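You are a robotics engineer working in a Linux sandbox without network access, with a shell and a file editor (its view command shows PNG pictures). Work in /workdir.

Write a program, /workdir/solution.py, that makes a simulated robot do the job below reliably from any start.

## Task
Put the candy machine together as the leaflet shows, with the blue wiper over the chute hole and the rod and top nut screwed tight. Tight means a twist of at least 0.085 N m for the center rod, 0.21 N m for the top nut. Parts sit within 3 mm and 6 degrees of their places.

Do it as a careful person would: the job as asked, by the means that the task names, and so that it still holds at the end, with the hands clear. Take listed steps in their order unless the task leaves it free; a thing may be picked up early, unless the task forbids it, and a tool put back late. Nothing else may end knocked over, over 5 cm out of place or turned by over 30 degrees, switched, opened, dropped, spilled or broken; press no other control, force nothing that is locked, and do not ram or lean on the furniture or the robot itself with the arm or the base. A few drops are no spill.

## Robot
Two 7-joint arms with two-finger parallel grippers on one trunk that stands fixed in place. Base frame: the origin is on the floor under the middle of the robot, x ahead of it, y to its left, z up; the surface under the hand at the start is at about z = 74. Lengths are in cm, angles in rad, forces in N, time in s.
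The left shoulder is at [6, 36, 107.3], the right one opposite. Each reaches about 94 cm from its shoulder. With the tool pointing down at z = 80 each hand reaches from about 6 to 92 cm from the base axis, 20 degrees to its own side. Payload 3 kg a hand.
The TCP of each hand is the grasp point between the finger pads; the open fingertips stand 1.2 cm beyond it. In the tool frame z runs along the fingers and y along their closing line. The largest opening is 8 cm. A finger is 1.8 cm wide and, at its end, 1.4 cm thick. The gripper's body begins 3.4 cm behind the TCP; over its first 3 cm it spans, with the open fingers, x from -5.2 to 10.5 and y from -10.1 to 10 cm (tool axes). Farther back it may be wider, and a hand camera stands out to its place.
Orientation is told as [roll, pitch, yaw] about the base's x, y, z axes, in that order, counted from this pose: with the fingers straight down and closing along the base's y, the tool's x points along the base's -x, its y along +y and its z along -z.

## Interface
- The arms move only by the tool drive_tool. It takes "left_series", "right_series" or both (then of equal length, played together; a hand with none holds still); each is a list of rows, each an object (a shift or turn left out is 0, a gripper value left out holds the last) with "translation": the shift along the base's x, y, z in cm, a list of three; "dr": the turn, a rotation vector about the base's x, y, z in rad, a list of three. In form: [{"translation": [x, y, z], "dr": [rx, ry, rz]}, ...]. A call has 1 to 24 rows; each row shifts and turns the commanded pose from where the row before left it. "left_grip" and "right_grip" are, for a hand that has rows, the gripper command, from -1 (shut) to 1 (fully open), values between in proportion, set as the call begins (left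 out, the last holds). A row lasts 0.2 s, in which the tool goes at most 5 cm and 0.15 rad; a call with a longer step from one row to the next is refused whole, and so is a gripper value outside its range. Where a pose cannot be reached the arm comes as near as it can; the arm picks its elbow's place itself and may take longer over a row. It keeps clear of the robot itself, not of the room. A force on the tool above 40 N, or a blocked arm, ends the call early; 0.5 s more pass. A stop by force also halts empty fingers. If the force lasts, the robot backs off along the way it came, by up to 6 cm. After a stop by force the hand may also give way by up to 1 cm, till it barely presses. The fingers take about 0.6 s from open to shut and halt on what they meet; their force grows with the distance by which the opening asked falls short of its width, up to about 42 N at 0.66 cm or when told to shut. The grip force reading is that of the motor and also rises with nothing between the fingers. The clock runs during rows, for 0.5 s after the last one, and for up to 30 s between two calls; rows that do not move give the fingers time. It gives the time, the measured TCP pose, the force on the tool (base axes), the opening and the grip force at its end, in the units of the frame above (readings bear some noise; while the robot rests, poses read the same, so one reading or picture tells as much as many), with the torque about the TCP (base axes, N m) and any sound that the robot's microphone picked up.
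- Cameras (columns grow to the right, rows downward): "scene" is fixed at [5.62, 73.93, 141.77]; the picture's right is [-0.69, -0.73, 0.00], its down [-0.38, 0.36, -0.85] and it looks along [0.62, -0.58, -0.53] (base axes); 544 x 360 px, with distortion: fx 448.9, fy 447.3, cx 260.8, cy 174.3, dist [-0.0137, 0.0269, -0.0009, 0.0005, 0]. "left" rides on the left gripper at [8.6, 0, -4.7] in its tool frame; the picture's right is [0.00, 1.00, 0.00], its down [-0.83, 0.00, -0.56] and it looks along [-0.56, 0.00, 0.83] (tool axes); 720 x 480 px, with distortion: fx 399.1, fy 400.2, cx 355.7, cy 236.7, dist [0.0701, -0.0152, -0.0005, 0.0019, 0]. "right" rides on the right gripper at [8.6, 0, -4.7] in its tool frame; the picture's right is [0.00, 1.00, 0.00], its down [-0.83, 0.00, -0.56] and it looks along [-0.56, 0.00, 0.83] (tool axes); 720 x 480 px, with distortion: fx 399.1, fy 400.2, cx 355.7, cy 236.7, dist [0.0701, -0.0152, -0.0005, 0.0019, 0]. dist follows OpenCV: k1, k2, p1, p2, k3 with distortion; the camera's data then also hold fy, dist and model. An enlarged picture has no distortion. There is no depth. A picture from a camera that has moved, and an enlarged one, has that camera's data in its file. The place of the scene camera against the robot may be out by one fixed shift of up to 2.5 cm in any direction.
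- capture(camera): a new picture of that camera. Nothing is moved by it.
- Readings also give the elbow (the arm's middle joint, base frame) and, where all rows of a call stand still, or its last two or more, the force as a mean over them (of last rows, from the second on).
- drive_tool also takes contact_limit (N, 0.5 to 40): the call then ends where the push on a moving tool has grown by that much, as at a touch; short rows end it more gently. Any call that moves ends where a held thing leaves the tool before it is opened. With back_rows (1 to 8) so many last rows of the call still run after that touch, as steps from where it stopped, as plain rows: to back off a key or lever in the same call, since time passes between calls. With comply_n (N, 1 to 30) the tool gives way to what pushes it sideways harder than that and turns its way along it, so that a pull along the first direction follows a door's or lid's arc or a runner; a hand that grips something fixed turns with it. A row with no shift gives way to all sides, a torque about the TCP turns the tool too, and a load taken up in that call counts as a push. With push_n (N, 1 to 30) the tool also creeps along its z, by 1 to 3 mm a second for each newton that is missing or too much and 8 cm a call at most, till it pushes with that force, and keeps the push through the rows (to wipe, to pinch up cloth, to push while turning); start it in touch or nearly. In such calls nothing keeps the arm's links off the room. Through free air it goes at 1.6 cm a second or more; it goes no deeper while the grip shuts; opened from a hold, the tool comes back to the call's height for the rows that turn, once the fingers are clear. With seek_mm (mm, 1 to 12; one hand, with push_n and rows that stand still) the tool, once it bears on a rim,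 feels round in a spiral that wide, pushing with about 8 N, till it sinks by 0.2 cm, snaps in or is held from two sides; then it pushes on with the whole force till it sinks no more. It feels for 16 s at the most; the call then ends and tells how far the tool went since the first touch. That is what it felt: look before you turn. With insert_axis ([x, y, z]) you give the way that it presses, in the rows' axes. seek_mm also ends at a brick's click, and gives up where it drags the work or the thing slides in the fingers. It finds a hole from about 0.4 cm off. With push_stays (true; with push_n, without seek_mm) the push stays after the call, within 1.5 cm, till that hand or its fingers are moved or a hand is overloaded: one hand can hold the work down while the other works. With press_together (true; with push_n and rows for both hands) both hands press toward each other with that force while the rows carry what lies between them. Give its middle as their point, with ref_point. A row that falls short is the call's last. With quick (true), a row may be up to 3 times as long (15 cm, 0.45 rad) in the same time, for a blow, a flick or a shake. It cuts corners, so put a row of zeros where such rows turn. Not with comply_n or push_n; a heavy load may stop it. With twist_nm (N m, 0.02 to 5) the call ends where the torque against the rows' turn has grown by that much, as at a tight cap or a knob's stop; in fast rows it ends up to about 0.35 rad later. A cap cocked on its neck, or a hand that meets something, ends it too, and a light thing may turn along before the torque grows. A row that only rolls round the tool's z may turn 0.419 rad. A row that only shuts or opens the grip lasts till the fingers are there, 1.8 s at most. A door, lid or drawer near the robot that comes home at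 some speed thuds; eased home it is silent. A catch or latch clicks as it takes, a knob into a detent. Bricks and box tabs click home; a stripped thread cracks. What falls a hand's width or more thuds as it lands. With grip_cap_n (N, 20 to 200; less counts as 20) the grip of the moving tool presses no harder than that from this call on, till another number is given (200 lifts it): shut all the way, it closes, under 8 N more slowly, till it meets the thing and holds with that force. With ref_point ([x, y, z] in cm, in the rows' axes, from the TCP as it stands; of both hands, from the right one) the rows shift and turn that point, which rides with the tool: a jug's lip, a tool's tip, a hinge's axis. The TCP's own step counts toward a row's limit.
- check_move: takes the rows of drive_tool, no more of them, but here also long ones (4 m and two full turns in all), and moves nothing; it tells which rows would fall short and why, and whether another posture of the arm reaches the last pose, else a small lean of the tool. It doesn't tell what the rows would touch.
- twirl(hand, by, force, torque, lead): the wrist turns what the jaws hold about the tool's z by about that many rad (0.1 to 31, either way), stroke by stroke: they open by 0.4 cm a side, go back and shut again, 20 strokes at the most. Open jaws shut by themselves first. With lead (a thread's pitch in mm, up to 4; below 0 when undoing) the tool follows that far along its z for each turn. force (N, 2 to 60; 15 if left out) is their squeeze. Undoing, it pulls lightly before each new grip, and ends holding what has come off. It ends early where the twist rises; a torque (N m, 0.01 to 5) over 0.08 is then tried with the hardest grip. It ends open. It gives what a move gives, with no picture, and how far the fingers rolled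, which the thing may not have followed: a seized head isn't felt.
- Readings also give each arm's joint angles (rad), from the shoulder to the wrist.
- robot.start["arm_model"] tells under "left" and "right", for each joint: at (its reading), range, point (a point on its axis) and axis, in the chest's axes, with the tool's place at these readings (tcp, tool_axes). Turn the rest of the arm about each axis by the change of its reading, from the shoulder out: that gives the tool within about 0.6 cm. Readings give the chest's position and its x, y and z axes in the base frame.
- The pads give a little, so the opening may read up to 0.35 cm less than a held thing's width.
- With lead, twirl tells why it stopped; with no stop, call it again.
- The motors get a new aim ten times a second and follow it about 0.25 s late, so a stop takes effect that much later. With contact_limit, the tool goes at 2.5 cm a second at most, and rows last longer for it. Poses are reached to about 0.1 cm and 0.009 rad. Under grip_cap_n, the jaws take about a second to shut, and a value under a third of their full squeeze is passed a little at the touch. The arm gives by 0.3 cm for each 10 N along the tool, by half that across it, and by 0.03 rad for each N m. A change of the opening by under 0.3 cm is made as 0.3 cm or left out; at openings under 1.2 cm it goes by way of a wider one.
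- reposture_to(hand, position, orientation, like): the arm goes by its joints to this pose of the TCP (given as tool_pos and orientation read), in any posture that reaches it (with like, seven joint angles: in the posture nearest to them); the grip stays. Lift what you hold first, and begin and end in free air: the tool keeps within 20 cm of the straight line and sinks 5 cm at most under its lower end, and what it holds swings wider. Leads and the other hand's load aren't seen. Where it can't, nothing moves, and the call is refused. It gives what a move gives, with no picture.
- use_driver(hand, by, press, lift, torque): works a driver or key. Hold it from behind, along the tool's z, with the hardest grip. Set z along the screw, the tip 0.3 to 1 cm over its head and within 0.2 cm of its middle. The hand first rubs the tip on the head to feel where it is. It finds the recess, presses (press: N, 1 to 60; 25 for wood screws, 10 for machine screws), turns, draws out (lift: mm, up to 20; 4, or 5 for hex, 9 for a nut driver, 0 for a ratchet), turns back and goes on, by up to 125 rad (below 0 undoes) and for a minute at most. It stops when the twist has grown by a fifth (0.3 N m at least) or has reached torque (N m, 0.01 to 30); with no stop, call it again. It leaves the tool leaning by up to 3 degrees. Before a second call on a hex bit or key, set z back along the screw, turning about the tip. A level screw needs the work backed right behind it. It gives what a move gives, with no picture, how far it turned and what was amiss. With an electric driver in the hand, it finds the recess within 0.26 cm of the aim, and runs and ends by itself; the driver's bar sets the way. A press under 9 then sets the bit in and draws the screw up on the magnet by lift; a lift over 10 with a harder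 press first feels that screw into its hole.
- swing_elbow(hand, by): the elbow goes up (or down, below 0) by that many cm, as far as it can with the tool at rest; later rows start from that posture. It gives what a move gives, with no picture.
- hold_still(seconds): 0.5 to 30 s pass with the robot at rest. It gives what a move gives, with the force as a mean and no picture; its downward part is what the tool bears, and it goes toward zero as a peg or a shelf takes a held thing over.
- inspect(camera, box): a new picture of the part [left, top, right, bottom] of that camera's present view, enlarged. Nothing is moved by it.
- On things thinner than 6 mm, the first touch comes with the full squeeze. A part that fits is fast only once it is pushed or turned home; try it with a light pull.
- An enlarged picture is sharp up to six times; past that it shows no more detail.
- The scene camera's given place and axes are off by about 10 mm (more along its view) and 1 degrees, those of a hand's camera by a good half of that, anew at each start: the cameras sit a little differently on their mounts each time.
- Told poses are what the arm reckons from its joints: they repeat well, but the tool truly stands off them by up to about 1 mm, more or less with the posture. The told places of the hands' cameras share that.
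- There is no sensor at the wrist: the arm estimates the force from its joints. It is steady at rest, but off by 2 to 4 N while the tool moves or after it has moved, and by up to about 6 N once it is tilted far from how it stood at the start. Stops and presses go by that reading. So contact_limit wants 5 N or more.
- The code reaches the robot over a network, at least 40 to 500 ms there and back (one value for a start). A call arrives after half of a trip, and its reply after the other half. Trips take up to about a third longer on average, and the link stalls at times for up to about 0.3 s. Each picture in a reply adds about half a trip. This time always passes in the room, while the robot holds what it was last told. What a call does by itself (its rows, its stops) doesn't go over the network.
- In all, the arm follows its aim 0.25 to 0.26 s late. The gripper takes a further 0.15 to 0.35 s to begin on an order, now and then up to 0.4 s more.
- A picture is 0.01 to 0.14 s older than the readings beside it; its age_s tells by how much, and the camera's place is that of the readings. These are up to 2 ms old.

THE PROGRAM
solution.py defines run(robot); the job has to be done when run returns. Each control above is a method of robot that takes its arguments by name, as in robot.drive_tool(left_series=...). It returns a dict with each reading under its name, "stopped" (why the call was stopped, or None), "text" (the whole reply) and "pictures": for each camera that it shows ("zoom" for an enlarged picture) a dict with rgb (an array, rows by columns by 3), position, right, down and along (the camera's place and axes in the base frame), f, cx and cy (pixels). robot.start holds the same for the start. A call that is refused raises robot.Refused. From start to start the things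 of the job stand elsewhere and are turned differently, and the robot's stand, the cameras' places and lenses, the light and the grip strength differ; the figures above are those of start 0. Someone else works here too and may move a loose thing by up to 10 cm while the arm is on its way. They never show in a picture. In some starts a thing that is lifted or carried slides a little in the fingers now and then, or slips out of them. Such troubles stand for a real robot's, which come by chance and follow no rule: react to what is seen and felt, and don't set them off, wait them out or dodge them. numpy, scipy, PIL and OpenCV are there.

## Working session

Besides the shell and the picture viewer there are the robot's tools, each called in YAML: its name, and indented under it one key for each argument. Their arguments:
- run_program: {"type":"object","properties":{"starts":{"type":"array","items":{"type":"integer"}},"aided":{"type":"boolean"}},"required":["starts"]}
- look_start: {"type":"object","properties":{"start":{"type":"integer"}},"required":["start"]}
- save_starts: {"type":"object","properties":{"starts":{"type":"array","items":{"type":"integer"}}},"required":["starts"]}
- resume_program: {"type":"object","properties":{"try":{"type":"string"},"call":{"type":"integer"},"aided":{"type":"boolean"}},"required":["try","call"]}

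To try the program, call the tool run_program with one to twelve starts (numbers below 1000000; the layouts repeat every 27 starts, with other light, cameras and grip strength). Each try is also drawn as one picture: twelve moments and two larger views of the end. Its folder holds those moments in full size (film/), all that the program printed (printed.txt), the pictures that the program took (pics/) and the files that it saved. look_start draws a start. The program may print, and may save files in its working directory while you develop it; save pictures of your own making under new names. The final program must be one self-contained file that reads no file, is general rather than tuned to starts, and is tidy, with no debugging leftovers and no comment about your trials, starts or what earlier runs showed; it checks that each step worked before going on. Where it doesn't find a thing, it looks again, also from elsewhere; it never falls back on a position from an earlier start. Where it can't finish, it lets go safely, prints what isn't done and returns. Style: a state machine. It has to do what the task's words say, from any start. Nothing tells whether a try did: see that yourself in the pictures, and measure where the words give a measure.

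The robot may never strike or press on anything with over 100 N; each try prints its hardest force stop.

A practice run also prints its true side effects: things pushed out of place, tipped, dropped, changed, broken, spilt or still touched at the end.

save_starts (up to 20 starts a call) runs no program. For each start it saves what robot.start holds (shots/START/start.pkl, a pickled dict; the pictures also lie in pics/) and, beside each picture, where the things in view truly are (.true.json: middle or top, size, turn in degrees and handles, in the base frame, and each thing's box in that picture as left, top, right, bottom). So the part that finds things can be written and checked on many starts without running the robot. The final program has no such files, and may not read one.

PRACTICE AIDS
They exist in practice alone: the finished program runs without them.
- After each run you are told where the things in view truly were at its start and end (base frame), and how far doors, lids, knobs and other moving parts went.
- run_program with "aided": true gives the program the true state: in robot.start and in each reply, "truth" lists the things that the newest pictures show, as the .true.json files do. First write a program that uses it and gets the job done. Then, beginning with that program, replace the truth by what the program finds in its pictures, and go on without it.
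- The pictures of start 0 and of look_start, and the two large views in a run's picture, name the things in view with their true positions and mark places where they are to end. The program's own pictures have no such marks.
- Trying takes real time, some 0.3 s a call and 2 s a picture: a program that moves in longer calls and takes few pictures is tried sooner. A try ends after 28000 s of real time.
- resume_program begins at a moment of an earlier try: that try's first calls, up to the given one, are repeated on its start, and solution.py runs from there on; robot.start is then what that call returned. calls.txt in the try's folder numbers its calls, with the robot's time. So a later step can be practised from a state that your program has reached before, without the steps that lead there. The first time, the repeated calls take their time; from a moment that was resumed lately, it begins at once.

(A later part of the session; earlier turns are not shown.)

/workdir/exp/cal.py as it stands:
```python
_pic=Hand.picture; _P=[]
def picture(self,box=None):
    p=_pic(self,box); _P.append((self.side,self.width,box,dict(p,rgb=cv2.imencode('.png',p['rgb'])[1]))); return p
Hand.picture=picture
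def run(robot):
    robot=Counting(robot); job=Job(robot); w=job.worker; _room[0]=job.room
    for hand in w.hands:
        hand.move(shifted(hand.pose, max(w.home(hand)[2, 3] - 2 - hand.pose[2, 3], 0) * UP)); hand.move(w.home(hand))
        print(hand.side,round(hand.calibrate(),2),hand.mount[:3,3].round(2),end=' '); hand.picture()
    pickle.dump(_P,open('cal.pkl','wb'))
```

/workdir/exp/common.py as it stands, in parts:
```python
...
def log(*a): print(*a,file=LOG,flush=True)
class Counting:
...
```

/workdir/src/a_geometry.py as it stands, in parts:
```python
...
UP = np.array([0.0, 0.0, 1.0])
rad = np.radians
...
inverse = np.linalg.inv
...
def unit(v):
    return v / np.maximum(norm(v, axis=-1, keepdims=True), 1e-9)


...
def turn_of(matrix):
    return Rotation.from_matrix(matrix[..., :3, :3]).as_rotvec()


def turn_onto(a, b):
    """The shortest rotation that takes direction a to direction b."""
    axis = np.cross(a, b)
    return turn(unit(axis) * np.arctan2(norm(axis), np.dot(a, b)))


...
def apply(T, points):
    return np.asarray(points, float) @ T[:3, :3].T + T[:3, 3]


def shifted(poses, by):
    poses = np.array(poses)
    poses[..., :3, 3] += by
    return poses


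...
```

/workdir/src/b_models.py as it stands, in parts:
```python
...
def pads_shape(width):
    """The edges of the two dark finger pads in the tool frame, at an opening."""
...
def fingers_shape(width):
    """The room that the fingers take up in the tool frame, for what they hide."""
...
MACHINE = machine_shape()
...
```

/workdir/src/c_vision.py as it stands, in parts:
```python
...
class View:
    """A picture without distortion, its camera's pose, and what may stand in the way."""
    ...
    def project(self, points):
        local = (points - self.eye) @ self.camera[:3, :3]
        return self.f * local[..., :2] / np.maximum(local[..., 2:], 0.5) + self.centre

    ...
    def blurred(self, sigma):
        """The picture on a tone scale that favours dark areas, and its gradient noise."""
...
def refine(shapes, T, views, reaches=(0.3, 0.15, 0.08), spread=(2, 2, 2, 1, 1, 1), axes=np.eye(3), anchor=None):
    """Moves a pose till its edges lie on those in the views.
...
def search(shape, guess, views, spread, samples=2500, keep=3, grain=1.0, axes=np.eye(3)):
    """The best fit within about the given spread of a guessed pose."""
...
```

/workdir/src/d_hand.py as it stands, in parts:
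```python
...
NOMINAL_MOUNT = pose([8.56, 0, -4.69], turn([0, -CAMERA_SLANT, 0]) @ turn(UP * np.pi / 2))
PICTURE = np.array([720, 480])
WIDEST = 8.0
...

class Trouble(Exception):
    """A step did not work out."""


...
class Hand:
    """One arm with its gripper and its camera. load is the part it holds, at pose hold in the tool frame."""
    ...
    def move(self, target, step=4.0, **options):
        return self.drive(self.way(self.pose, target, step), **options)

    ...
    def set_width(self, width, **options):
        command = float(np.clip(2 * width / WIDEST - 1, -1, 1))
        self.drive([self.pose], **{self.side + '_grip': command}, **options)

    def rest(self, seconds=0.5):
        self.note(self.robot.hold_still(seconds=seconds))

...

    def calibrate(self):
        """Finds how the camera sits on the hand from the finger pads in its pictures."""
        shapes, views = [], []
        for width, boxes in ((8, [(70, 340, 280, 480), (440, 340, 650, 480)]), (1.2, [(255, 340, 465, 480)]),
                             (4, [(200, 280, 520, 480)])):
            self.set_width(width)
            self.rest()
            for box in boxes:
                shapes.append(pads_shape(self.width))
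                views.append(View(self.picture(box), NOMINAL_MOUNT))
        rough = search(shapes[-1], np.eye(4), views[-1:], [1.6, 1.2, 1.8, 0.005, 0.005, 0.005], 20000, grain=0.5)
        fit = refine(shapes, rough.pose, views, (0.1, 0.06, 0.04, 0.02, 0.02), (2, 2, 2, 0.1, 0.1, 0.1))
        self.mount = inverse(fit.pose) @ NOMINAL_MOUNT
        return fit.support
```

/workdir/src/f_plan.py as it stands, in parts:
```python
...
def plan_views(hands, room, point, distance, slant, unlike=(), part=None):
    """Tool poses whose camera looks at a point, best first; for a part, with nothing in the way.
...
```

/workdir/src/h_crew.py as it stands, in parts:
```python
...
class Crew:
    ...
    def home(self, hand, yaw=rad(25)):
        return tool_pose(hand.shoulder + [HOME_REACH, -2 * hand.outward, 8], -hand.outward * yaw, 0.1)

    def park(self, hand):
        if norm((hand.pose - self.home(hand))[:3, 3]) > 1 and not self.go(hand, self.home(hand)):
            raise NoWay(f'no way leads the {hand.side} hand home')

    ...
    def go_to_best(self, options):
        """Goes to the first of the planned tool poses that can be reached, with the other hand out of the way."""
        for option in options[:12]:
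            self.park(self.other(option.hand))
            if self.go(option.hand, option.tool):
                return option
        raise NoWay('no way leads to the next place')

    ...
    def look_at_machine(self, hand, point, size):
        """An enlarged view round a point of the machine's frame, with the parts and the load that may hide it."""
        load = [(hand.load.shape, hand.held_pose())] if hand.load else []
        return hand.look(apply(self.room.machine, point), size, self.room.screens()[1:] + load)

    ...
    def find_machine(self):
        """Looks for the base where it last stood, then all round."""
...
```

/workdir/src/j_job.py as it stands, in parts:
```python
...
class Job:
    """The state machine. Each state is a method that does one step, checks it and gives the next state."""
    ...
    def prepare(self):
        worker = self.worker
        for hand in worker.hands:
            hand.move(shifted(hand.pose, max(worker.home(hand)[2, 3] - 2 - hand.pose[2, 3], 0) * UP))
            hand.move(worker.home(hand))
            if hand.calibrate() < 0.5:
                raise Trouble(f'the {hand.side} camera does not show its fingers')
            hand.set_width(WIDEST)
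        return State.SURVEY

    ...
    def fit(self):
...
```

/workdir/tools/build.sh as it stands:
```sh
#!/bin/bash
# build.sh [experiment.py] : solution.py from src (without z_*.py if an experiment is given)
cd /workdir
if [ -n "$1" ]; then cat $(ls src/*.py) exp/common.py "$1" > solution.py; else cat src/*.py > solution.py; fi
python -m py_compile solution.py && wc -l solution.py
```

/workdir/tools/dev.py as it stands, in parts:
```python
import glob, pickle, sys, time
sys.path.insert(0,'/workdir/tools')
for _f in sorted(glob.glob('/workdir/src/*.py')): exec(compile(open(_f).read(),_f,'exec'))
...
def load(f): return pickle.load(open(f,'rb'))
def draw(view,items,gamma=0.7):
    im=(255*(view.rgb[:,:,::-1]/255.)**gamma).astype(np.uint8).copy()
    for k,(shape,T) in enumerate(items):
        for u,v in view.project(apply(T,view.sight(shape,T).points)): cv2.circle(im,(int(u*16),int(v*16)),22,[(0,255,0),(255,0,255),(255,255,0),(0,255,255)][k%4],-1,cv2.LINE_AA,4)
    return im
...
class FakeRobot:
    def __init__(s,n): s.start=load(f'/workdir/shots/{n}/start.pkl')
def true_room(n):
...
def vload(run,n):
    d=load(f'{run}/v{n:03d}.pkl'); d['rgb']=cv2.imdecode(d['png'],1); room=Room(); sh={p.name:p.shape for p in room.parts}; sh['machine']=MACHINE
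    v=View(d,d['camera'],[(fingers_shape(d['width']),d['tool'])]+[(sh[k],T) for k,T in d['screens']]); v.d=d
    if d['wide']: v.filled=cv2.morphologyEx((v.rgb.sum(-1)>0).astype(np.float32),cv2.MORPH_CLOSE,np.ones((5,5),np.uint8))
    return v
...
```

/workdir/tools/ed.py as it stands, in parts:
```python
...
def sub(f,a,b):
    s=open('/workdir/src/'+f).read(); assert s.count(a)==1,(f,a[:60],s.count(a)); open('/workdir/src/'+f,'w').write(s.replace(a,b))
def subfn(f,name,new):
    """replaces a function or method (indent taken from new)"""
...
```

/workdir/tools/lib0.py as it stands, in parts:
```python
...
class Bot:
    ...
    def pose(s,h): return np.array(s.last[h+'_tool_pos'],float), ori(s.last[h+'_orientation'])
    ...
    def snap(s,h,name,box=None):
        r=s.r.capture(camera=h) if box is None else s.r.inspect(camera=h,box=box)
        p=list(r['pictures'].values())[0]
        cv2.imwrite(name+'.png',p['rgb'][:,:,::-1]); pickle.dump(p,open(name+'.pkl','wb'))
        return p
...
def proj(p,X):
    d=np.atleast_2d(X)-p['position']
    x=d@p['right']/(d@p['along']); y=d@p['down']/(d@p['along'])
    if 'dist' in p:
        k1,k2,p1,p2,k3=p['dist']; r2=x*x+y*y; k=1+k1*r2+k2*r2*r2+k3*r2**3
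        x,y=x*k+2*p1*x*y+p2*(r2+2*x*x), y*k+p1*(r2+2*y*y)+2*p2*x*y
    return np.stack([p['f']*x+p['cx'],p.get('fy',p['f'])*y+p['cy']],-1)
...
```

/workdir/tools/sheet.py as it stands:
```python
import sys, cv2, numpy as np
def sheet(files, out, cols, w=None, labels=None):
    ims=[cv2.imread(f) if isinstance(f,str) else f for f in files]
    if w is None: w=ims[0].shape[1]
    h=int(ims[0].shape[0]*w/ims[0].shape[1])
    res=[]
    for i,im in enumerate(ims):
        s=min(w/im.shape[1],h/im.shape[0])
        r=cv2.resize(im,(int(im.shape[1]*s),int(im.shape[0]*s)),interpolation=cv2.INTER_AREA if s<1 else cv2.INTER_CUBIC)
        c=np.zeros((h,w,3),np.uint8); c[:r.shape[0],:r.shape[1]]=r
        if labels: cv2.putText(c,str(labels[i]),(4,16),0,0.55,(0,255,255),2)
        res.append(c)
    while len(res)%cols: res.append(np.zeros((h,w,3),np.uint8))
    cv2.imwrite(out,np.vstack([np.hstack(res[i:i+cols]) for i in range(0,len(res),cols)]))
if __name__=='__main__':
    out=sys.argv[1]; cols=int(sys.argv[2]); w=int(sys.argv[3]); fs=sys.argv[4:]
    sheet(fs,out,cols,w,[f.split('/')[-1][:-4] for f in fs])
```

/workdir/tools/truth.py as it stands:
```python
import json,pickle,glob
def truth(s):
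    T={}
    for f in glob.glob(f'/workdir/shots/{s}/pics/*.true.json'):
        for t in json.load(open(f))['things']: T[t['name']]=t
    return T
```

```bash
cd /workdir && sed -n '166,184p;211,233p' runs/025_start26/log.txt | grep -v " go True" | cut -c1-190
```

```text
    r drive4  c185 t=222 at [ 69.93 -20.13  92.87] w=5.14 g=0 F=[-0.9 -2.2  1.3] M=[ 0.18 -0.1   0.  ] e=-9 off [ 0.04 -0.05 -0.06]  
    r drive14  c189 t=227 at [ 64.84 -25.13  92.95] w=5.14 g=0 F=[ 0.2 -0.3  0.5] M=[ 0.03  0.04 -0.1 ] e=-5 off [-0.01 -0.03  0.02]  
  recognise gear v[32, 33] s=0.85 [ 69.805 -25.197  74.888] lean 0.6@76 yaw -23.0  (2.0s)
== CHOOSE gear call 191 t=228
== PICK gear call 191 t=228
 > pick gear
 > reach_round gear
    r drive1 right_grip=0.0 c192 t=232 at [ 64.84 -25.12  92.95] w=4.03 g=0 F=[ 0.2 -0.3  0.7] M=[ 0.02  0.03 -0.11] e=-5 off [-0.01 -0.02  0.02]  
    r drive15  c194 t=235 at [ 69.68 -24.12  83.87] w=4.03 g=0 F=[-0.4 -0.7  0.3] M=[ 0.09 -0.1   0.05] e=-5 off [-0.02 -0.04 -0.02]  
  refine gear v[34] s=0.85 [ 69.821 -25.174  74.913] lean 0.1@95 yaw -23.2 d [0.017 0.023 0.025] r [ 0.4 -0.1 -0.2] (0.2s)
    r drive9 contact_limit=7.0 c197 t=239 at [ 69.78 -24.91  79.47] w=4.03 g=0 F=[ 1.2 -0.8  2.2] M=[0.09 0.08 0.05] e=-5 off [-0.01 -0.02 -0.02]  
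    r drive3 contact_limit=7.0 c198 t=240 at [ 69.83 -25.06  78.8 ] w=4.03 g=0 F=[-0.1 -0.4  2.1] M=[ 0.07 -0.14  0.03] e=-5 off [ 0.02 -0.05  0.  ]  
    r drive3 contact_limit=7.0 c199 t=242 at [ 69.8  -25.09  78.33] w=4.03 g=0 F=[ 1.3 -0.4  0.6] M=[ 0.01 -0.01  0.  ] e=-5 off [-0.   -0.03 -0.03]  
    r drive3 contact_limit=7.0 c200 t=243 at [ 69.83 -25.21  78.  ] w=4.03 g=0 F=[ 0.2 -0.5  1.5] M=[ 0.04 -0.14  0.02] e=-5 off [ 0.01 -0.07 -0.01]  
    r drive1 right_grip=-1.0 grip_cap_n=40 c201 t=244 at [ 69.83 -25.21  78.  ] w=0.00 g=24 F=[ 0.3 -0.6  1.6] M=[ 0.05 -0.14  0.03] e=-5 off [ 0.01 -0.07 -0.01]  
!! TROUBLE the fingers missed the gear
    r drive5  c227 t=278 at [ 65.13 -25.78  92.95] w=1.49 g=0 F=[ 0.  -0.2  1.8] M=[-0.07  0.01 -0.04] e=-5 off [0.01 0.04 0.02]  
    r drive14  c231 t=283 at [ 60.07 -30.81  92.97] w=1.49 g=0 F=[ 0.3 -0.5  0.4] M=[ 0.02 -0.12 -0.03] e=-2 off [-0.01  0.03  0.04]  
  recognise gear v[40, 41] s=0.87 [ 65.035 -30.859  74.859] lean 0.3@-2 yaw -25.4  (1.6s)
== CHOOSE gear call 233 t=284
== PICK gear call 233 t=284
 > pick gear
 > reach_round gear
    r drive1 right_grip=0.0 c234 t=288 at [ 60.08 -30.81  92.97] w=3.99 g=0 F=[ 0.3 -0.4  0.2] M=[ 0.01 -0.13 -0.04] e=-2 off [-0.    0.03  0.04]  
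    r drive6  c236 t=290 at [ 65.93 -30.25  83.87] w=3.99 g=0 F=[-0.4  0.   1.6] M=[-0.02 -0.11  0.02] e=-4 off [-0.01  0.02  0.01]  
  refine gear v[42] s=0.86 [ 65.041 -30.859  74.89 ] lean 0.2@38 yaw -25.4 d [0.006 0.    0.031] r [-0.1 -0.2  0. ] (0.2s)
    r drive9 contact_limit=7.0 c239 t=293 at [ 65.24 -30.71  79.49] w=3.99 g=0 F=[-0.4 -1.9  1.4] M=[ 0.14 -0.14 -0.04] e=-4 off [-0.03 -0.    0.02]  
    r drive3 contact_limit=7.0 c240 t=294 at [ 65.17 -30.76  78.83] w=3.99 g=0 F=[-0.9 -0.9  1.4] M=[ 0.15 -0.1  -0.1 ] e=-4 off [-0.02  0.01  0.05]  
    r drive4 contact_limit=7.0 c241 t=296 at [ 65.1  -30.84  78.29] w=3.99 g=0 F=[-0.6  0.5  2.5] M=[-0.06 -0.13  0.  ] e=-4 off [-0.03 -0.01 -0.04]  
    r drive3 contact_limit=7.0 c242 t=297 at [ 65.07 -30.8   78.04] w=3.99 g=0 F=[-0.4 -0.4  2.1] M=[ 0.06 -0.14 -0.05] e=-4 off [-0.    0.05  0.05]  
    r drive1 right_grip=-1.0 grip_cap_n=40 c243 t=298 at [ 65.07 -30.82  78.03] w=2.14 g=36 F=[-0.6 -0.3  1.8] M=[ 0.05 -0.14 -0.04] e=-4 off [-0.    0.03  0.04]  
 > lift_clear
    r drive5 contact_limit=15 c244 t=300 at [ 65.07 -30.81  79.5 ] w=2.14 g=35 F=[-0.2 -0.5  0.5] M=[-0.02 -0.09  0.01] e=-4 off [-0.    0.04  0.01]  
    r drive4  c245 t=301 at [ 65.52 -30.48  83.48] w=2.14 g=35 F=[-0.9 -1.  -0.9] M=[ 0.02 -0.13 -0.05] e=-4 off [0.   0.07 0.04]  
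  refine gear v[43] s=0.85 [ 65.467 -30.517  80.322] lean 0.0@116 yaw -25.4 d [-0.024  0.002 -0.018] r [ 0.1 -0.2 -0. ] (0.1s)
  search gear v[43] s=0.85 [ 65.467 -30.517  80.322] lean 0.0@125 yaw -25.4 d [-0.024  0.002 -0.018] r [ 0.1 -0.2  0. ] (0.6s)
```

```bash
cd /workdir && cat > /tmp/t.py <<'EOF'
from dev import *
import os, multiprocessing as mp
def one(a):
    n,side=a; s=load(f'/workdir/shots/{n}/start.pkl'); p=s['pictures'][side]; h=Hand(type('R',(),dict(start=s)),side)
    told=inverse(h.measured)@pose(p['position'],np.array([p['right'],p['down'],p['along']]).T)
    v=View(p,NOMINAL_MOUNT); sh=pads_shape(h.width)
    f=search(sh,np.eye(4),[v],[2.2,1.5,2.4,.005,.005,.005],30000,6,grain=0.7)
    return n,side,told[:3,3],np.degrees(turn_of(told@inverse(NOMINAL_MOUNT))),(p['f'],p['cx'],p['cy']),f.support,f.pose,draw(v,[(sh,f.pose)])[290:]
if __name__=='__main__':
    A=[(int(n),s) for n in os.listdir('/workdir/shots') for s in ('left','right')]
    with mp.Pool(2) as P: R=P.map(one,A)
    pickle.dump(R,open('/tmp/mounts.pkl','wb'))
    for i in (2,3,4): X=np.array([r[i] for r in R]); print(X.mean(0),X.std(0),X.min(0),X.max(0))
    X=np.array([NOMINAL_MOUNT[:3,:3].T@r[6][:3,3] for r in R]); print(len(R),X.mean(0),X.std(0),np.sort(X,0)[[0,1,2,-3,-2,-1]]); print(np.sort([r[5] for r in R])[:30])
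    low=lambda r:View(dict(rgb=np.zeros((480,720,3)),f=r[4][0],cx=r[4][1],cy=r[4][2]),NOMINAL_MOUNT).project(apply(r[6],[.89,0,-.55]))[1]
    print(np.sort([low(r) for r in R]).round(0)[::-1][:40])
    S=sorted(R,key=lambda r:r[5])[:12]+sorted(R,key=low)[-8:]+sorted(R,key=low)[:4]
    ims=[cv2.putText(cv2.resize(r[7],(450,119),interpolation=cv2.INTER_AREA),f'{r[0]} {r[1]} {r[5]:.2f}',(150,15),0,.5,(255,0,0),1) for r in S]
    cv2.imwrite('/tmp/o.png',np.vstack([np.hstack(ims[i:i+4]) for i in range(0,24,4)]))
EOF
OMP_NUM_THREADS=1 OPENBLAS_NUM_THREADS=1 tools/py /tmp/t.py
```

```text
[ 8.563  0.02  -4.724] [0.043 0.043 0.061] [ 8.26  -0.06  -4.807] [ 8.87  0.09 -4.23]
[ 0.006  0.035 -0.005] [0.052 0.06  0.053] [-0.127 -0.109 -0.151] [0.124 0.209 0.15 ]
[399.1 355.7 236.7] [0. 0. 0.] [399.1 355.7 236.7] [399.1 355.7 236.7]
174 [-0.07   0.036  0.182] [0.434 0.437 0.657] [[-1.327 -0.726 -1.967]
 [-1.258 -0.717 -1.206]
 [-1.202 -0.715 -1.199]
 [ 0.843  1.176  1.432]
 [ 1.077  1.367  1.443]
 [ 1.088  1.408  1.486]]
[0.535 0.539 0.548 0.595 0.632 0.635 0.658 0.68  0.687 0.699 0.7   0.701 0.707 0.71  0.714 0.714 0.719 0.727 0.728 0.73  0.735 0.736 0.741 0.743 0.744 0.747 0.748 0.75  0.752 0.754]
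[493. 492. 481. 479. 471. 471. 471. 471. 471. 471. 471. 470. 470. 470. 470. 470. 470. 470. 470. 470. 470. 470. 470. 470. 470. 470. 470. 469. 469. 469. 469. 469. 469. 469. 469. 469. 469. 469. 469.
 469.]
```

View /tmp/o.png

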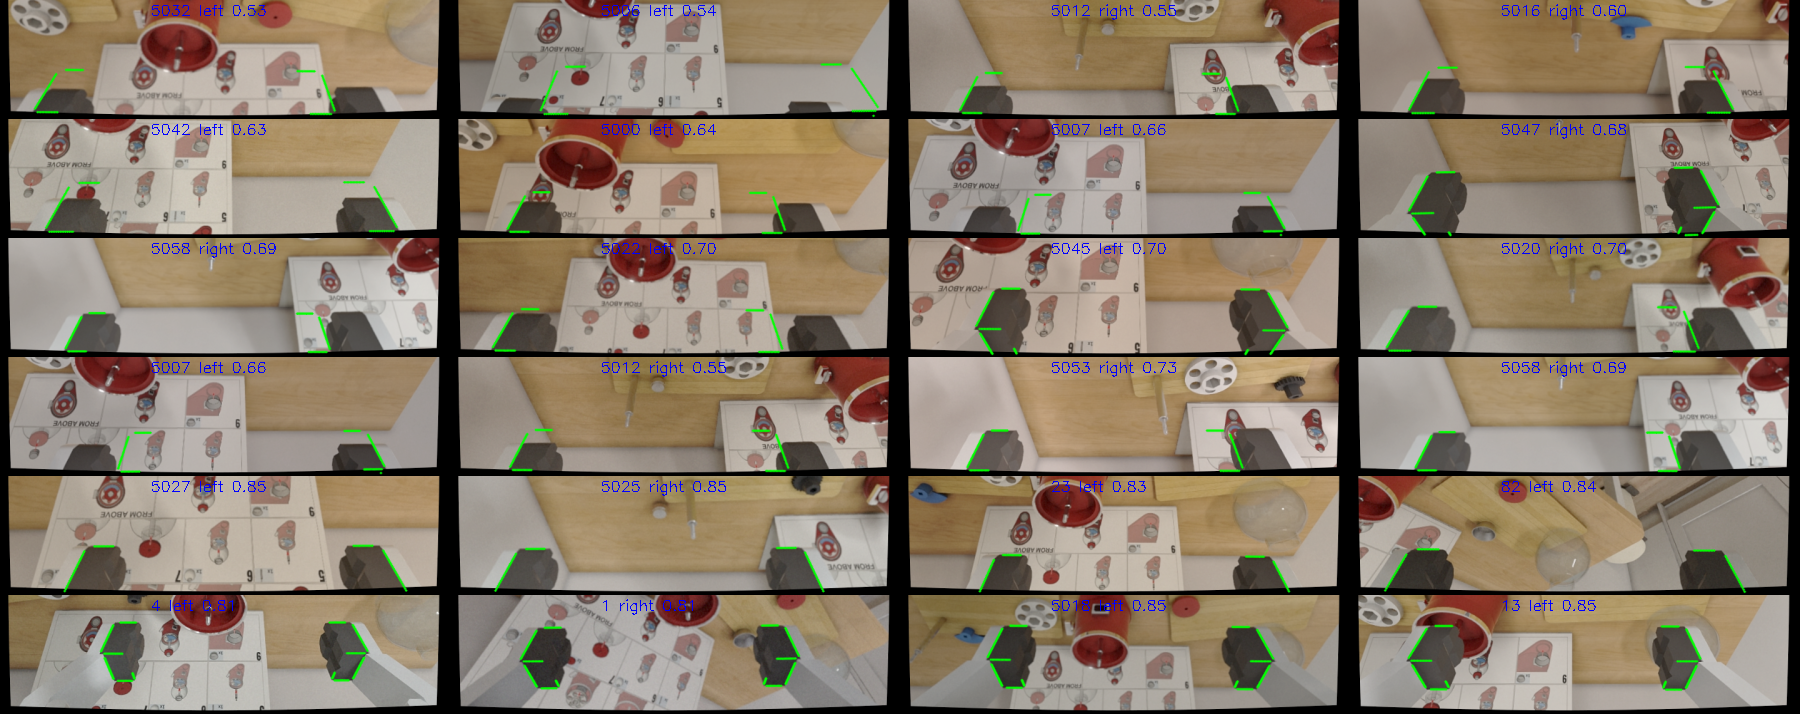

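```bash
cd /workdir
cat > /tmp/t.py <<'EOF'
from dev import *
import os, multiprocessing as mp
def one(run):
    out=[]
    f=[load(x) for x in sorted(glob.glob(run+'/f*_refine.pkl'))[:3]]
    f=[d for d in f if d['name']=='machine']
    if not f: return out
    for n in f[0]['views']:
        v=vload(run,n); fit=refine(MACHINE,f[0]['fit'],[v],(0.3,0.15,0.08,0.05,0.05),(2,2,2,.05,.05,.1))
        e=turn_of(turn_onto(fit.pose[:3,2],UP)); Tt=v.d['tool']
        out.append((1e3*e@Tt[:3,1],1e3*e@unit(Tt[:3,0]*[1,1,0]),fit.pose[2,3],fit.support))
    return out
if __name__=='__main__':
    with mp.Pool(2) as P: R=np.array([r for r in P.map(one,sorted(glob.glob('/workdir/runs/02[2-5]_*'))) if r])
    print(R.mean(0),R.std(0)); print(R[:,:,0].T.round(0))
EOF
OMP_NUM_THREADS=1 OPENBLAS_NUM_THREADS=1 tools/py /tmp/t.py
```

```text
[[-1.06  -1.225 73.968  0.722]
 [-3.109 -0.829 74.027  0.728]] [[3.049 1.342 0.052 0.026]
 [1.965 2.197 0.042 0.028]]
[[ 1.  3. -5.  1. -6. -1. -1. -2. -3. -1. -2. -5.  3.  1.  1. -3.  2.  2. -8. -4.  2.  1. -0.]
 [-2. -3. -6. -2. -3. -4. -2. -4. -5. -3. -1. -4. -2. -5. -1.  1. -7. -0. -5. -6. -2. -4. -2.]]
```

```bash
cd /workdir && cat > /tmp/e.py <<'EOF'
import sys; sys.path.insert(0,'/workdir/tools')
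from ed import *
subfn('d_hand.py','look','''
    def box_round(self, point, size):
        """The part of the picture that shows about size cm round a point of the tool frame."""
        x, y, z = apply(inverse(self.mount), point)
        f = self.lens['f'] / max(z, 1.0)
        half = np.clip(f * size / 2, 40, 240) * PICTURE / PICTURE[1]
        centre = np.clip([self.lens['cx'] + f * x, self.lens['cy'] + f * y], half, PICTURE - half)
        return np.r_[centre - half, centre + half]

    def look(self, point=None, size=None, screens=()):
        """A view of everything, or an enlarged one of about size cm round a point."""
        self.rest()
        box = None if point is None else self.box_round(apply(inverse(self.measured), point), size)
        return View(self.picture(box), self.measured @ self.mount, [(fingers_shape(self.width), self.measured), *screens])
''')
subfn('d_hand.py','calibrate','''
    def finger_views(self, width, boxes):
        """Views in the tool frame with the fingers at an opening, each with the opening as measured."""
        self.set_width(width)
        self.rest()
        return [(self.width, View(self.picture(box), NOMINAL_MOUNT)) for box in boxes]

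    def calibrate(self):
        """Finds how the camera sits on the hand from the finger pads in its pictures; tells whether they showed."""
        rough = find_pads(*self.finger_views(WIDEST, [None]), *self.finger_views(1.2, [None]))
        self.mount, seen = inverse(rough) @ NOMINAL_MOUNT, []
        for width, middles, size in ((1.2, [0], 3.4), (4, [0], 4.8), (WIDEST, [-4.4, 4.4], 3.4)):
            seen += self.finger_views(width, [self.box_round([0.5, y, 0], size) for y in middles])
        fit = refine([pads_shape(width) for width, _ in seen], rough, [view for _, view in seen],
                     (0.25, 0.15, 0.1, 0.06, 0.04, 0.02, 0.02), (2, 2, 2, 0.02, 0.02, 0.02))
        self.mount = inverse(fit.pose) @ NOMINAL_MOUNT
        return fit.support
''')
sub('d_hand.py','''class Trouble(Exception):''','''def find_pads(first, second):
    """About where the pads are, from what is darker in either of two views, each given with its opening."""
    shifts = np.random.default_rng(0).normal(size=(6000, 1, 3)) * [0.7, 0.7, 1.1] @ NOMINAL_MOUNT[:3, :3].T
    face = np.array([(0.88, y, z) for y in (0.15, 0.5, 0.85) for z in np.arange(-0.4, 1, 0.15)])
    beside = np.r_[face[:10] + [0, 0.95, 0], [(0.72, y, z) for y in (0.1, 0.3, 0.5, 0.7, 0.9) for z in (1.25, 1.45)]]
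    for jitter in (0.2, 0.1, 0.05, 0.0):
        scores = 0.0
        for (width, view), (_, other), side in ((*pair, side) for pair in ((first, second), (second, first)) for side in (-1, 1)):
            darker = np.clip((other.blurred(1)[0] - view.blurred(1)[0]).mean(-1) / 0.4, 0, 1)
            for points, sign in ((face, 1), (beside, -1)):
                pixels = view.project((points + [0, width / 2, 0]) * [1, side, 1] + shifts).astype(np.float32)
                scores += sign * cv2.remap(darker - 0.5 * (sign > 0) * view.filled, pixels, None, cv2.INTER_LINEAR).sum(1)
        best = shifts[np.argsort(-scores)[:30]]
        shifts = np.repeat(best, 60, 0) + jitter * np.random.default_rng(0).normal(size=(1800, 1, 3))
    return pose(best[0, 0])


class Trouble(Exception):''')
sub('j_job.py',"            hand.set_width(WIDEST)\n","")
EOF
python /tmp/e.py; cat > exp/cal.py <<'EOF'
_pic=Hand.picture; _P=[]
def picture(self,box=None):
    p=_pic(self,box); _P.append((self.side,self.width,box,dict(p,rgb=cv2.imencode('.png',p['rgb'])[1]),self.measured)); return p
Hand.picture=picture
def run(robot):
    robot=Counting(robot); job=Job(robot); w=job.worker; room=_room[0]=job.room
    for hand in w.hands:
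        hand.move(shifted(hand.pose, max(w.home(hand)[2, 3] - 2 - hand.pose[2, 3], 0) * UP)); hand.move(w.home(hand))
        log(hand.side,round(hand.calibrate(),2),hand.mount[:3,3].round(2))
    pickle.dump(_P,open('cal.pkl','wb'))
    w.find_machine(); M=[]
    for hand in w.hands:
        try: w.go_to_best(plan_views([hand],room,apply(room.machine,[2,0,7]),26,rad(30)))
        except NoWay: continue
        w.look_at_machine(hand,[2,0,7],20); M.append(_P[-1])
    pickle.dump((room.machine,M),open('mach.pkl','wb'))
    for hand in w.hands: w.park(hand)
EOF
tools/build.sh exp/cal.py; cat > /tmp/t.py <<'EOF'
from dev import *
P=load('/workdir/runs/026_start82/cal.pkl'); s=load('/workdir/shots/82/start.pkl')
for side in ('left','right'):
    w,p=[(w,dict(p,rgb=cv2.imdecode(p['rgb'],1))) for k,w,b,p in P if k==side][-1]
    t=time.time(); print(find_pads((8.0,View(s['pictures'][side],NOMINAL_MOUNT)),(w,View(p,NOMINAL_MOUNT)))[:3,3],time.time()-t)
EOF
tools/py /tmp/t.py
```

```text
2430 solution.pyTraceback (most recent call last):
  File "/tmp/t.py", line 5, in <module>
    t=time.time(); print(find_pads((8.0,View(s['pictures'][side],NOMINAL_MOUNT)),(w,View(p,NOMINAL_MOUNT)))[:3,3],time.time()-t)
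                         ^^^^^^^^^
NameError: name 'find_pads' is not defined
```

```bash
cd /workdir && rm -rf /tmp/dev.py /tmp/bench_rec.py /tmp/src_bench /tmp/__pycache__; tools/py /tmp/t.py
```

```text
[ 0.298 -0.232 -0.928] 0.4460623264312744
[0.196 0.049 0.422] 0.42554593086242676
```

run_program:
  starts: [5006,5007,5012,5032,5022,82]

```text
start 5006: the program ran to its end; ended at 58 s after 62 calls; force stops 0; side effects: none; picture: runs/030_start5006/film.png
truly, at the start (base frame, cm): drive gear middle [78.0, -18.7, 76.0], turned -59.0 degrees; portion wheel middle [60.9, -13.2, 76.1], turned -11.0 degrees; wiper middle [58.6, -30.4, 75.6], turned -168.0 degrees; globe middle [61.6, 40.8, 80.5], turned -152.0 degrees; globe lid middle [79.7, 28.0, 75.6], turned -108.0 degrees; catch dish middle [71.3, 27.5, 75.9], turned -97.0 degrees; center rod middle [70.8, -26.7, 80.3], turned -7.0 degrees; top nut middle [69.6, -3.9, 76.0], turned -65.0 degrees; candy machine base middle [70.8, 10.2, 80.5], turned -90.0 degrees; wheel board middle [67.1, -15.2, 75.1], turned -97.0 degrees; candy machine handle middle [74.0, 3.4, 78.1], turned to -720.0 degrees (shut -720.0, open 720.0); globe board middle [69.4, 36.9, 74.4], turned -91.0 degrees
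truly, at the end (base frame, cm): drive gear middle [78.0, -18.7, 76.0], turned -59.0 degrees; portion wheel middle [60.9, -13.2, 76.1], turned -11.0 degrees; wiper middle [58.6, -30.4, 75.6], turned -168.0 degrees; globe middle [61.6, 40.8, 80.5], turned -152.0 degrees; globe lid middle [79.7, 28.0, 75.6], turned -108.0 degrees; catch dish middle [71.3, 27.5, 75.9], turned -97.0 degrees; center rod middle [70.8, -26.7, 80.3], turned -7.0 degrees; top nut middle [69.6, -3.9, 76.0], turned -65.0 degrees; globe board middle [69.4, 36.9, 74.4], turned -91.0 degrees
truly, parts that move: candy machine handle turns from -720 (shut) to 720 (open) degrees: -720 at the start, -720 to -720 on the way, -720 at the end

start 5007: the program ran to its end; ended at 67 s after 62 calls; force stops 0; side effects: none; picture: runs/030_start5007/film.png
truly, at the start (base frame, cm): drive gear middle [59.0, -21.3, 76.2], turned 88.0 degrees; portion wheel middle [77.6, -5.7, 76.1], turned -78.0 degrees; wiper middle [73.0, -20.8, 75.8], turned 47.0 degrees; globe middle [60.7, 52.7, 80.5], turned -173.0 degrees; globe lid middle [74.6, 30.9, 75.7], turned -147.0 degrees; catch dish middle [60.8, 24.5, 75.9], turned 130.0 degrees; center rod middle [74.5, -28.0, 80.3], turned 0.0 degrees; top nut middle [64.4, -5.0, 76.0], turned 163.0 degrees; globe board middle [65.6, 37.7, 74.4], turned -90.0 degrees; candy machine base middle [70.8, 10.2, 80.5], turned -90.0 degrees; wheel board middle [69.6, -16.9, 75.1], turned -90.0 degrees; candy machine handle middle [74.0, 3.4, 78.1], turned to -720.0 degrees (shut -720.0, open 720.0)
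truly, at the end (base frame, cm): drive gear middle [59.0, -21.3, 76.2], turned 88.0 degrees; portion wheel middle [77.6, -5.7, 76.1], turned -78.0 degrees; wiper middle [73.0, -20.8, 75.8], turned 47.0 degrees; globe middle [60.7, 52.7, 80.5], turned -173.0 degrees; globe lid middle [74.6, 30.9, 75.7], turned -147.0 degrees; catch dish middle [60.8, 24.5, 75.9], turned 130.0 degrees; center rod middle [74.5, -28.0, 80.3], turned 0.0 degrees; top nut middle [64.4, -5.0, 76.0], turned 163.0 degrees; globe board middle [65.6, 37.7, 74.4], turned -90.0 degrees
truly, parts that move: candy machine handle turns from -720 (shut) to 720 (open) degrees: -720 at the start, -720 to -720 on the way, -720 at the end

start 5012: the program ran to its end; ended at 74 s after 66 calls; force stops 0; side effects: none; picture: runs/030_start5012/film.png
truly, at the start (base frame, cm): drive gear middle [61.9, -23.9, 76.1], turned 80.0 degrees; portion wheel middle [72.9, -15.2, 76.1], turned 158.0 degrees; wiper middle [63.6, -36.2, 75.8], turned -100.0 degrees; globe middle [69.7, 44.6, 80.5], turned 51.0 degrees; globe lid middle [77.4, 27.8, 75.7], turned -36.0 degrees; catch dish middle [62.9, 25.1, 75.9], turned 175.0 degrees; center rod middle [77.7, -35.8, 80.3], turned -1.0 degrees; top nut middle [78.6, -31.2, 76.0], turned 98.0 degrees; candy machine base middle [70.8, 5.2, 80.5], turned -90.0 degrees; candy machine handle middle [74.0, -1.6, 78.1], turned to -720.0 degrees (shut -720.0, open 720.0); globe board middle [68.1, 30.8, 74.4], turned -98.0 degrees; wheel board middle [72.8, -24.7, 75.1], turned -91.0 degrees
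truly, at the end (base frame, cm): drive gear middle [61.9, -23.9, 76.1], turned 80.0 degrees; portion wheel middle [72.9, -15.2, 76.1], turned 158.0 degrees; wiper middle [63.6, -36.2, 75.8], turned -100.0 degrees; globe middle [69.7, 44.6, 80.5], turned 51.0 degrees; globe lid middle [77.4, 27.8, 75.7], turned -36.0 degrees; catch dish middle [62.9, 25.1, 75.9], turned 175.0 degrees; center rod middle [77.7, -35.8, 80.3], turned -1.0 degrees; top nut middle [78.6, -31.2, 76.0], turned 98.0 degrees; globe board middle [68.1, 30.8, 74.4], turned -98.0 degrees; wheel board middle [72.8, -24.7, 75.1], turned -91.0 degrees
truly, parts that move: candy machine handle turns from -720 (shut) to 720 (open) degrees: -720 at the start, -720 to -720 on the way, -720 at the end

start 5032: the program ran to its end; ended at 57 s after 62 calls; force stops 0; side effects: none; picture: runs/030_start5032/film.png
truly, at the start (base frame, cm): drive gear middle [61.0, -15.2, 76.3], turned -148.0 degrees; portion wheel middle [75.8, -14.9, 76.1], turned 141.0 degrees; wiper middle [63.2, -29.7, 75.8], turned 94.0 degrees; globe middle [75.0, 49.3, 80.5], turned 5.0 degrees; globe lid middle [75.7, 25.2, 75.7], turned 16.0 degrees; catch dish middle [66.4, 31.4, 75.9], turned 73.0 degrees; center rod middle [73.8, -28.9, 80.3], turned 2.0 degrees; top nut middle [59.9, -4.6, 76.0], turned 61.0 degrees; candy machine base middle [70.8, 10.2, 80.5], turned -90.0 degrees; candy machine handle middle [74.0, 3.4, 78.1], turned to -720.0 degrees (shut -720.0, open 720.0); wheel board middle [68.5, -18.1, 75.1], turned -88.0 degrees; globe board middle [68.8, 36.9, 74.4], turned -105.0 degrees
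truly, at the end (base frame, cm): drive gear middle [61.0, -15.2, 76.3], turned -148.0 degrees; portion wheel middle [75.8, -14.9, 76.1], turned 141.0 degrees; wiper middle [63.2, -29.7, 75.8], turned 94.0 degrees; globe middle [75.0, 49.3, 80.5], turned 5.0 degrees; globe lid middle [75.7, 25.2, 75.7], turned 16.0 degrees; catch dish middle [66.4, 31.4, 75.9], turned 73.0 degrees; center rod middle [73.8, -28.9, 80.3], turned 2.0 degrees; top nut middle [59.9, -4.6, 76.0], turned 61.0 degrees; globe board middle [68.8, 36.9, 74.4], turned -105.0 degrees; wheel board middle [68.5, -18.1, 75.1], turned -88.0 degrees
truly, parts that move: candy machine handle turns from -720 (shut) to 720 (open) degrees: -720 at the start, -720 to -720 on the way, -720 at the end

start 5022: the program ran to its end; ended at 58 s after 62 calls; force stops 0; side effects: none; picture: runs/030_start5022/film.png
truly, at the start (base frame, cm): drive gear middle [59.2, -18.5, 76.3], turned -175.0 degrees; portion wheel middle [67.2, -5.4, 76.1], turned 81.0 degrees; wiper middle [67.3, -31.2, 75.8], turned -75.0 degrees; globe middle [73.5, 50.7, 80.5], turned 146.0 degrees; globe lid middle [73.6, 23.8, 75.7], turned 106.0 degrees; catch dish middle [60.3, 25.9, 75.9], turned -144.0 degrees; center rod middle [74.1, -28.4, 80.3], turned 2.0 degrees; top nut middle [80.1, 0.3, 75.1], turned 89.0 degrees; wheel board middle [68.6, -17.6, 75.1], turned -88.0 degrees; candy machine base middle [70.8, 10.2, 80.5], turned -90.0 degrees; candy machine handle middle [74.0, 3.4, 78.1], turned to -720.0 degrees (shut -720.0, open 720.0); globe board middle [67.5, 38.5, 74.4], turned -92.0 degrees
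truly, at the end (base frame, cm): drive gear middle [59.2, -18.5, 76.3], turned -175.0 degrees; portion wheel middle [67.2, -5.4, 76.1], turned 81.0 degrees; wiper middle [67.3, -31.2, 75.8], turned -75.0 degrees; globe middle [73.5, 50.7, 80.5], turned 146.0 degrees; globe lid middle [73.6, 23.8, 75.7], turned 106.0 degrees; catch dish middle [60.3, 25.9, 75.9], turned -144.0 degrees; center rod middle [74.1, -28.4, 80.3], turned 2.0 degrees; top nut middle [80.1, 0.3, 75.1], turned 89.0 degrees; globe board middle [67.5, 38.5, 74.4], turned -92.0 degrees; wheel board middle [68.6, -17.6, 75.1], turned -88.0 degrees
truly, parts that move: candy machine handle turns from -720 (shut) to 720 (open) degrees: -720 at the start, -720 to -720 on the way, -720 at the end

start 82: the program ran to its end; ended at 66 s after 69 calls; force stops 0; side effects: none; picture: runs/030_start82/film.png
truly, at the start (base frame, cm): drive gear middle [37.9, -44.6, 76.0], turned -150.0 degrees; portion wheel middle [46.9, -53.5, 76.1], turned 93.0 degrees; wiper middle [26.7, -63.3, 75.8], turned -41.0 degrees; globe middle [87.2, -8.7, 80.5], turned 85.0 degrees; globe lid middle [69.4, -18.8, 75.7], turned -92.0 degrees; catch dish middle [81.9, -26.9, 75.9], turned -79.0 degrees; center rod middle [35.4, -67.9, 80.3], turned -50.0 degrees; top nut middle [33.5, -71.7, 76.0], turned 102.0 degrees; candy machine handle middle [58.3, -46.4, 78.1], turned to -720.0 degrees (shut -720.0, open 720.0); wheel board middle [40.7, -57.0, 75.1], turned -140.0 degrees; candy machine base middle [60.8, -39.3, 80.5], turned -135.0 degrees
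truly, at the end (base frame, cm): drive gear middle [37.9, -44.6, 76.0], turned -150.0 degrees; portion wheel middle [46.9, -53.5, 76.1], turned 93.0 degrees; wiper middle [26.7, -63.3, 75.8], turned -41.0 degrees; globe middle [87.2, -8.7, 80.5], turned 85.0 degrees; globe lid middle [69.4, -18.8, 75.7], turned -92.0 degrees; catch dish middle [81.9, -26.9, 75.9], turned -79.0 degrees; center rod middle [35.4, -67.9, 80.3], turned -50.0 degrees; top nut middle [33.5, -71.7, 76.0], turned 102.0 degrees; candy machine base middle [60.8, -39.3, 80.5], turned -135.0 degrees; candy machine handle middle [58.3, -46.4, 78.1], turned to -720.0 degrees (shut -720.0, open 720.0); candy machine leaflet middle [77.2, -55.5, 87.3], turned -133.0 degrees
truly, parts that move: candy machine handle turns from -720 (shut) to 720 (open) degrees: -720 at the start, -720 to -720 on the way, -720 at the end
```

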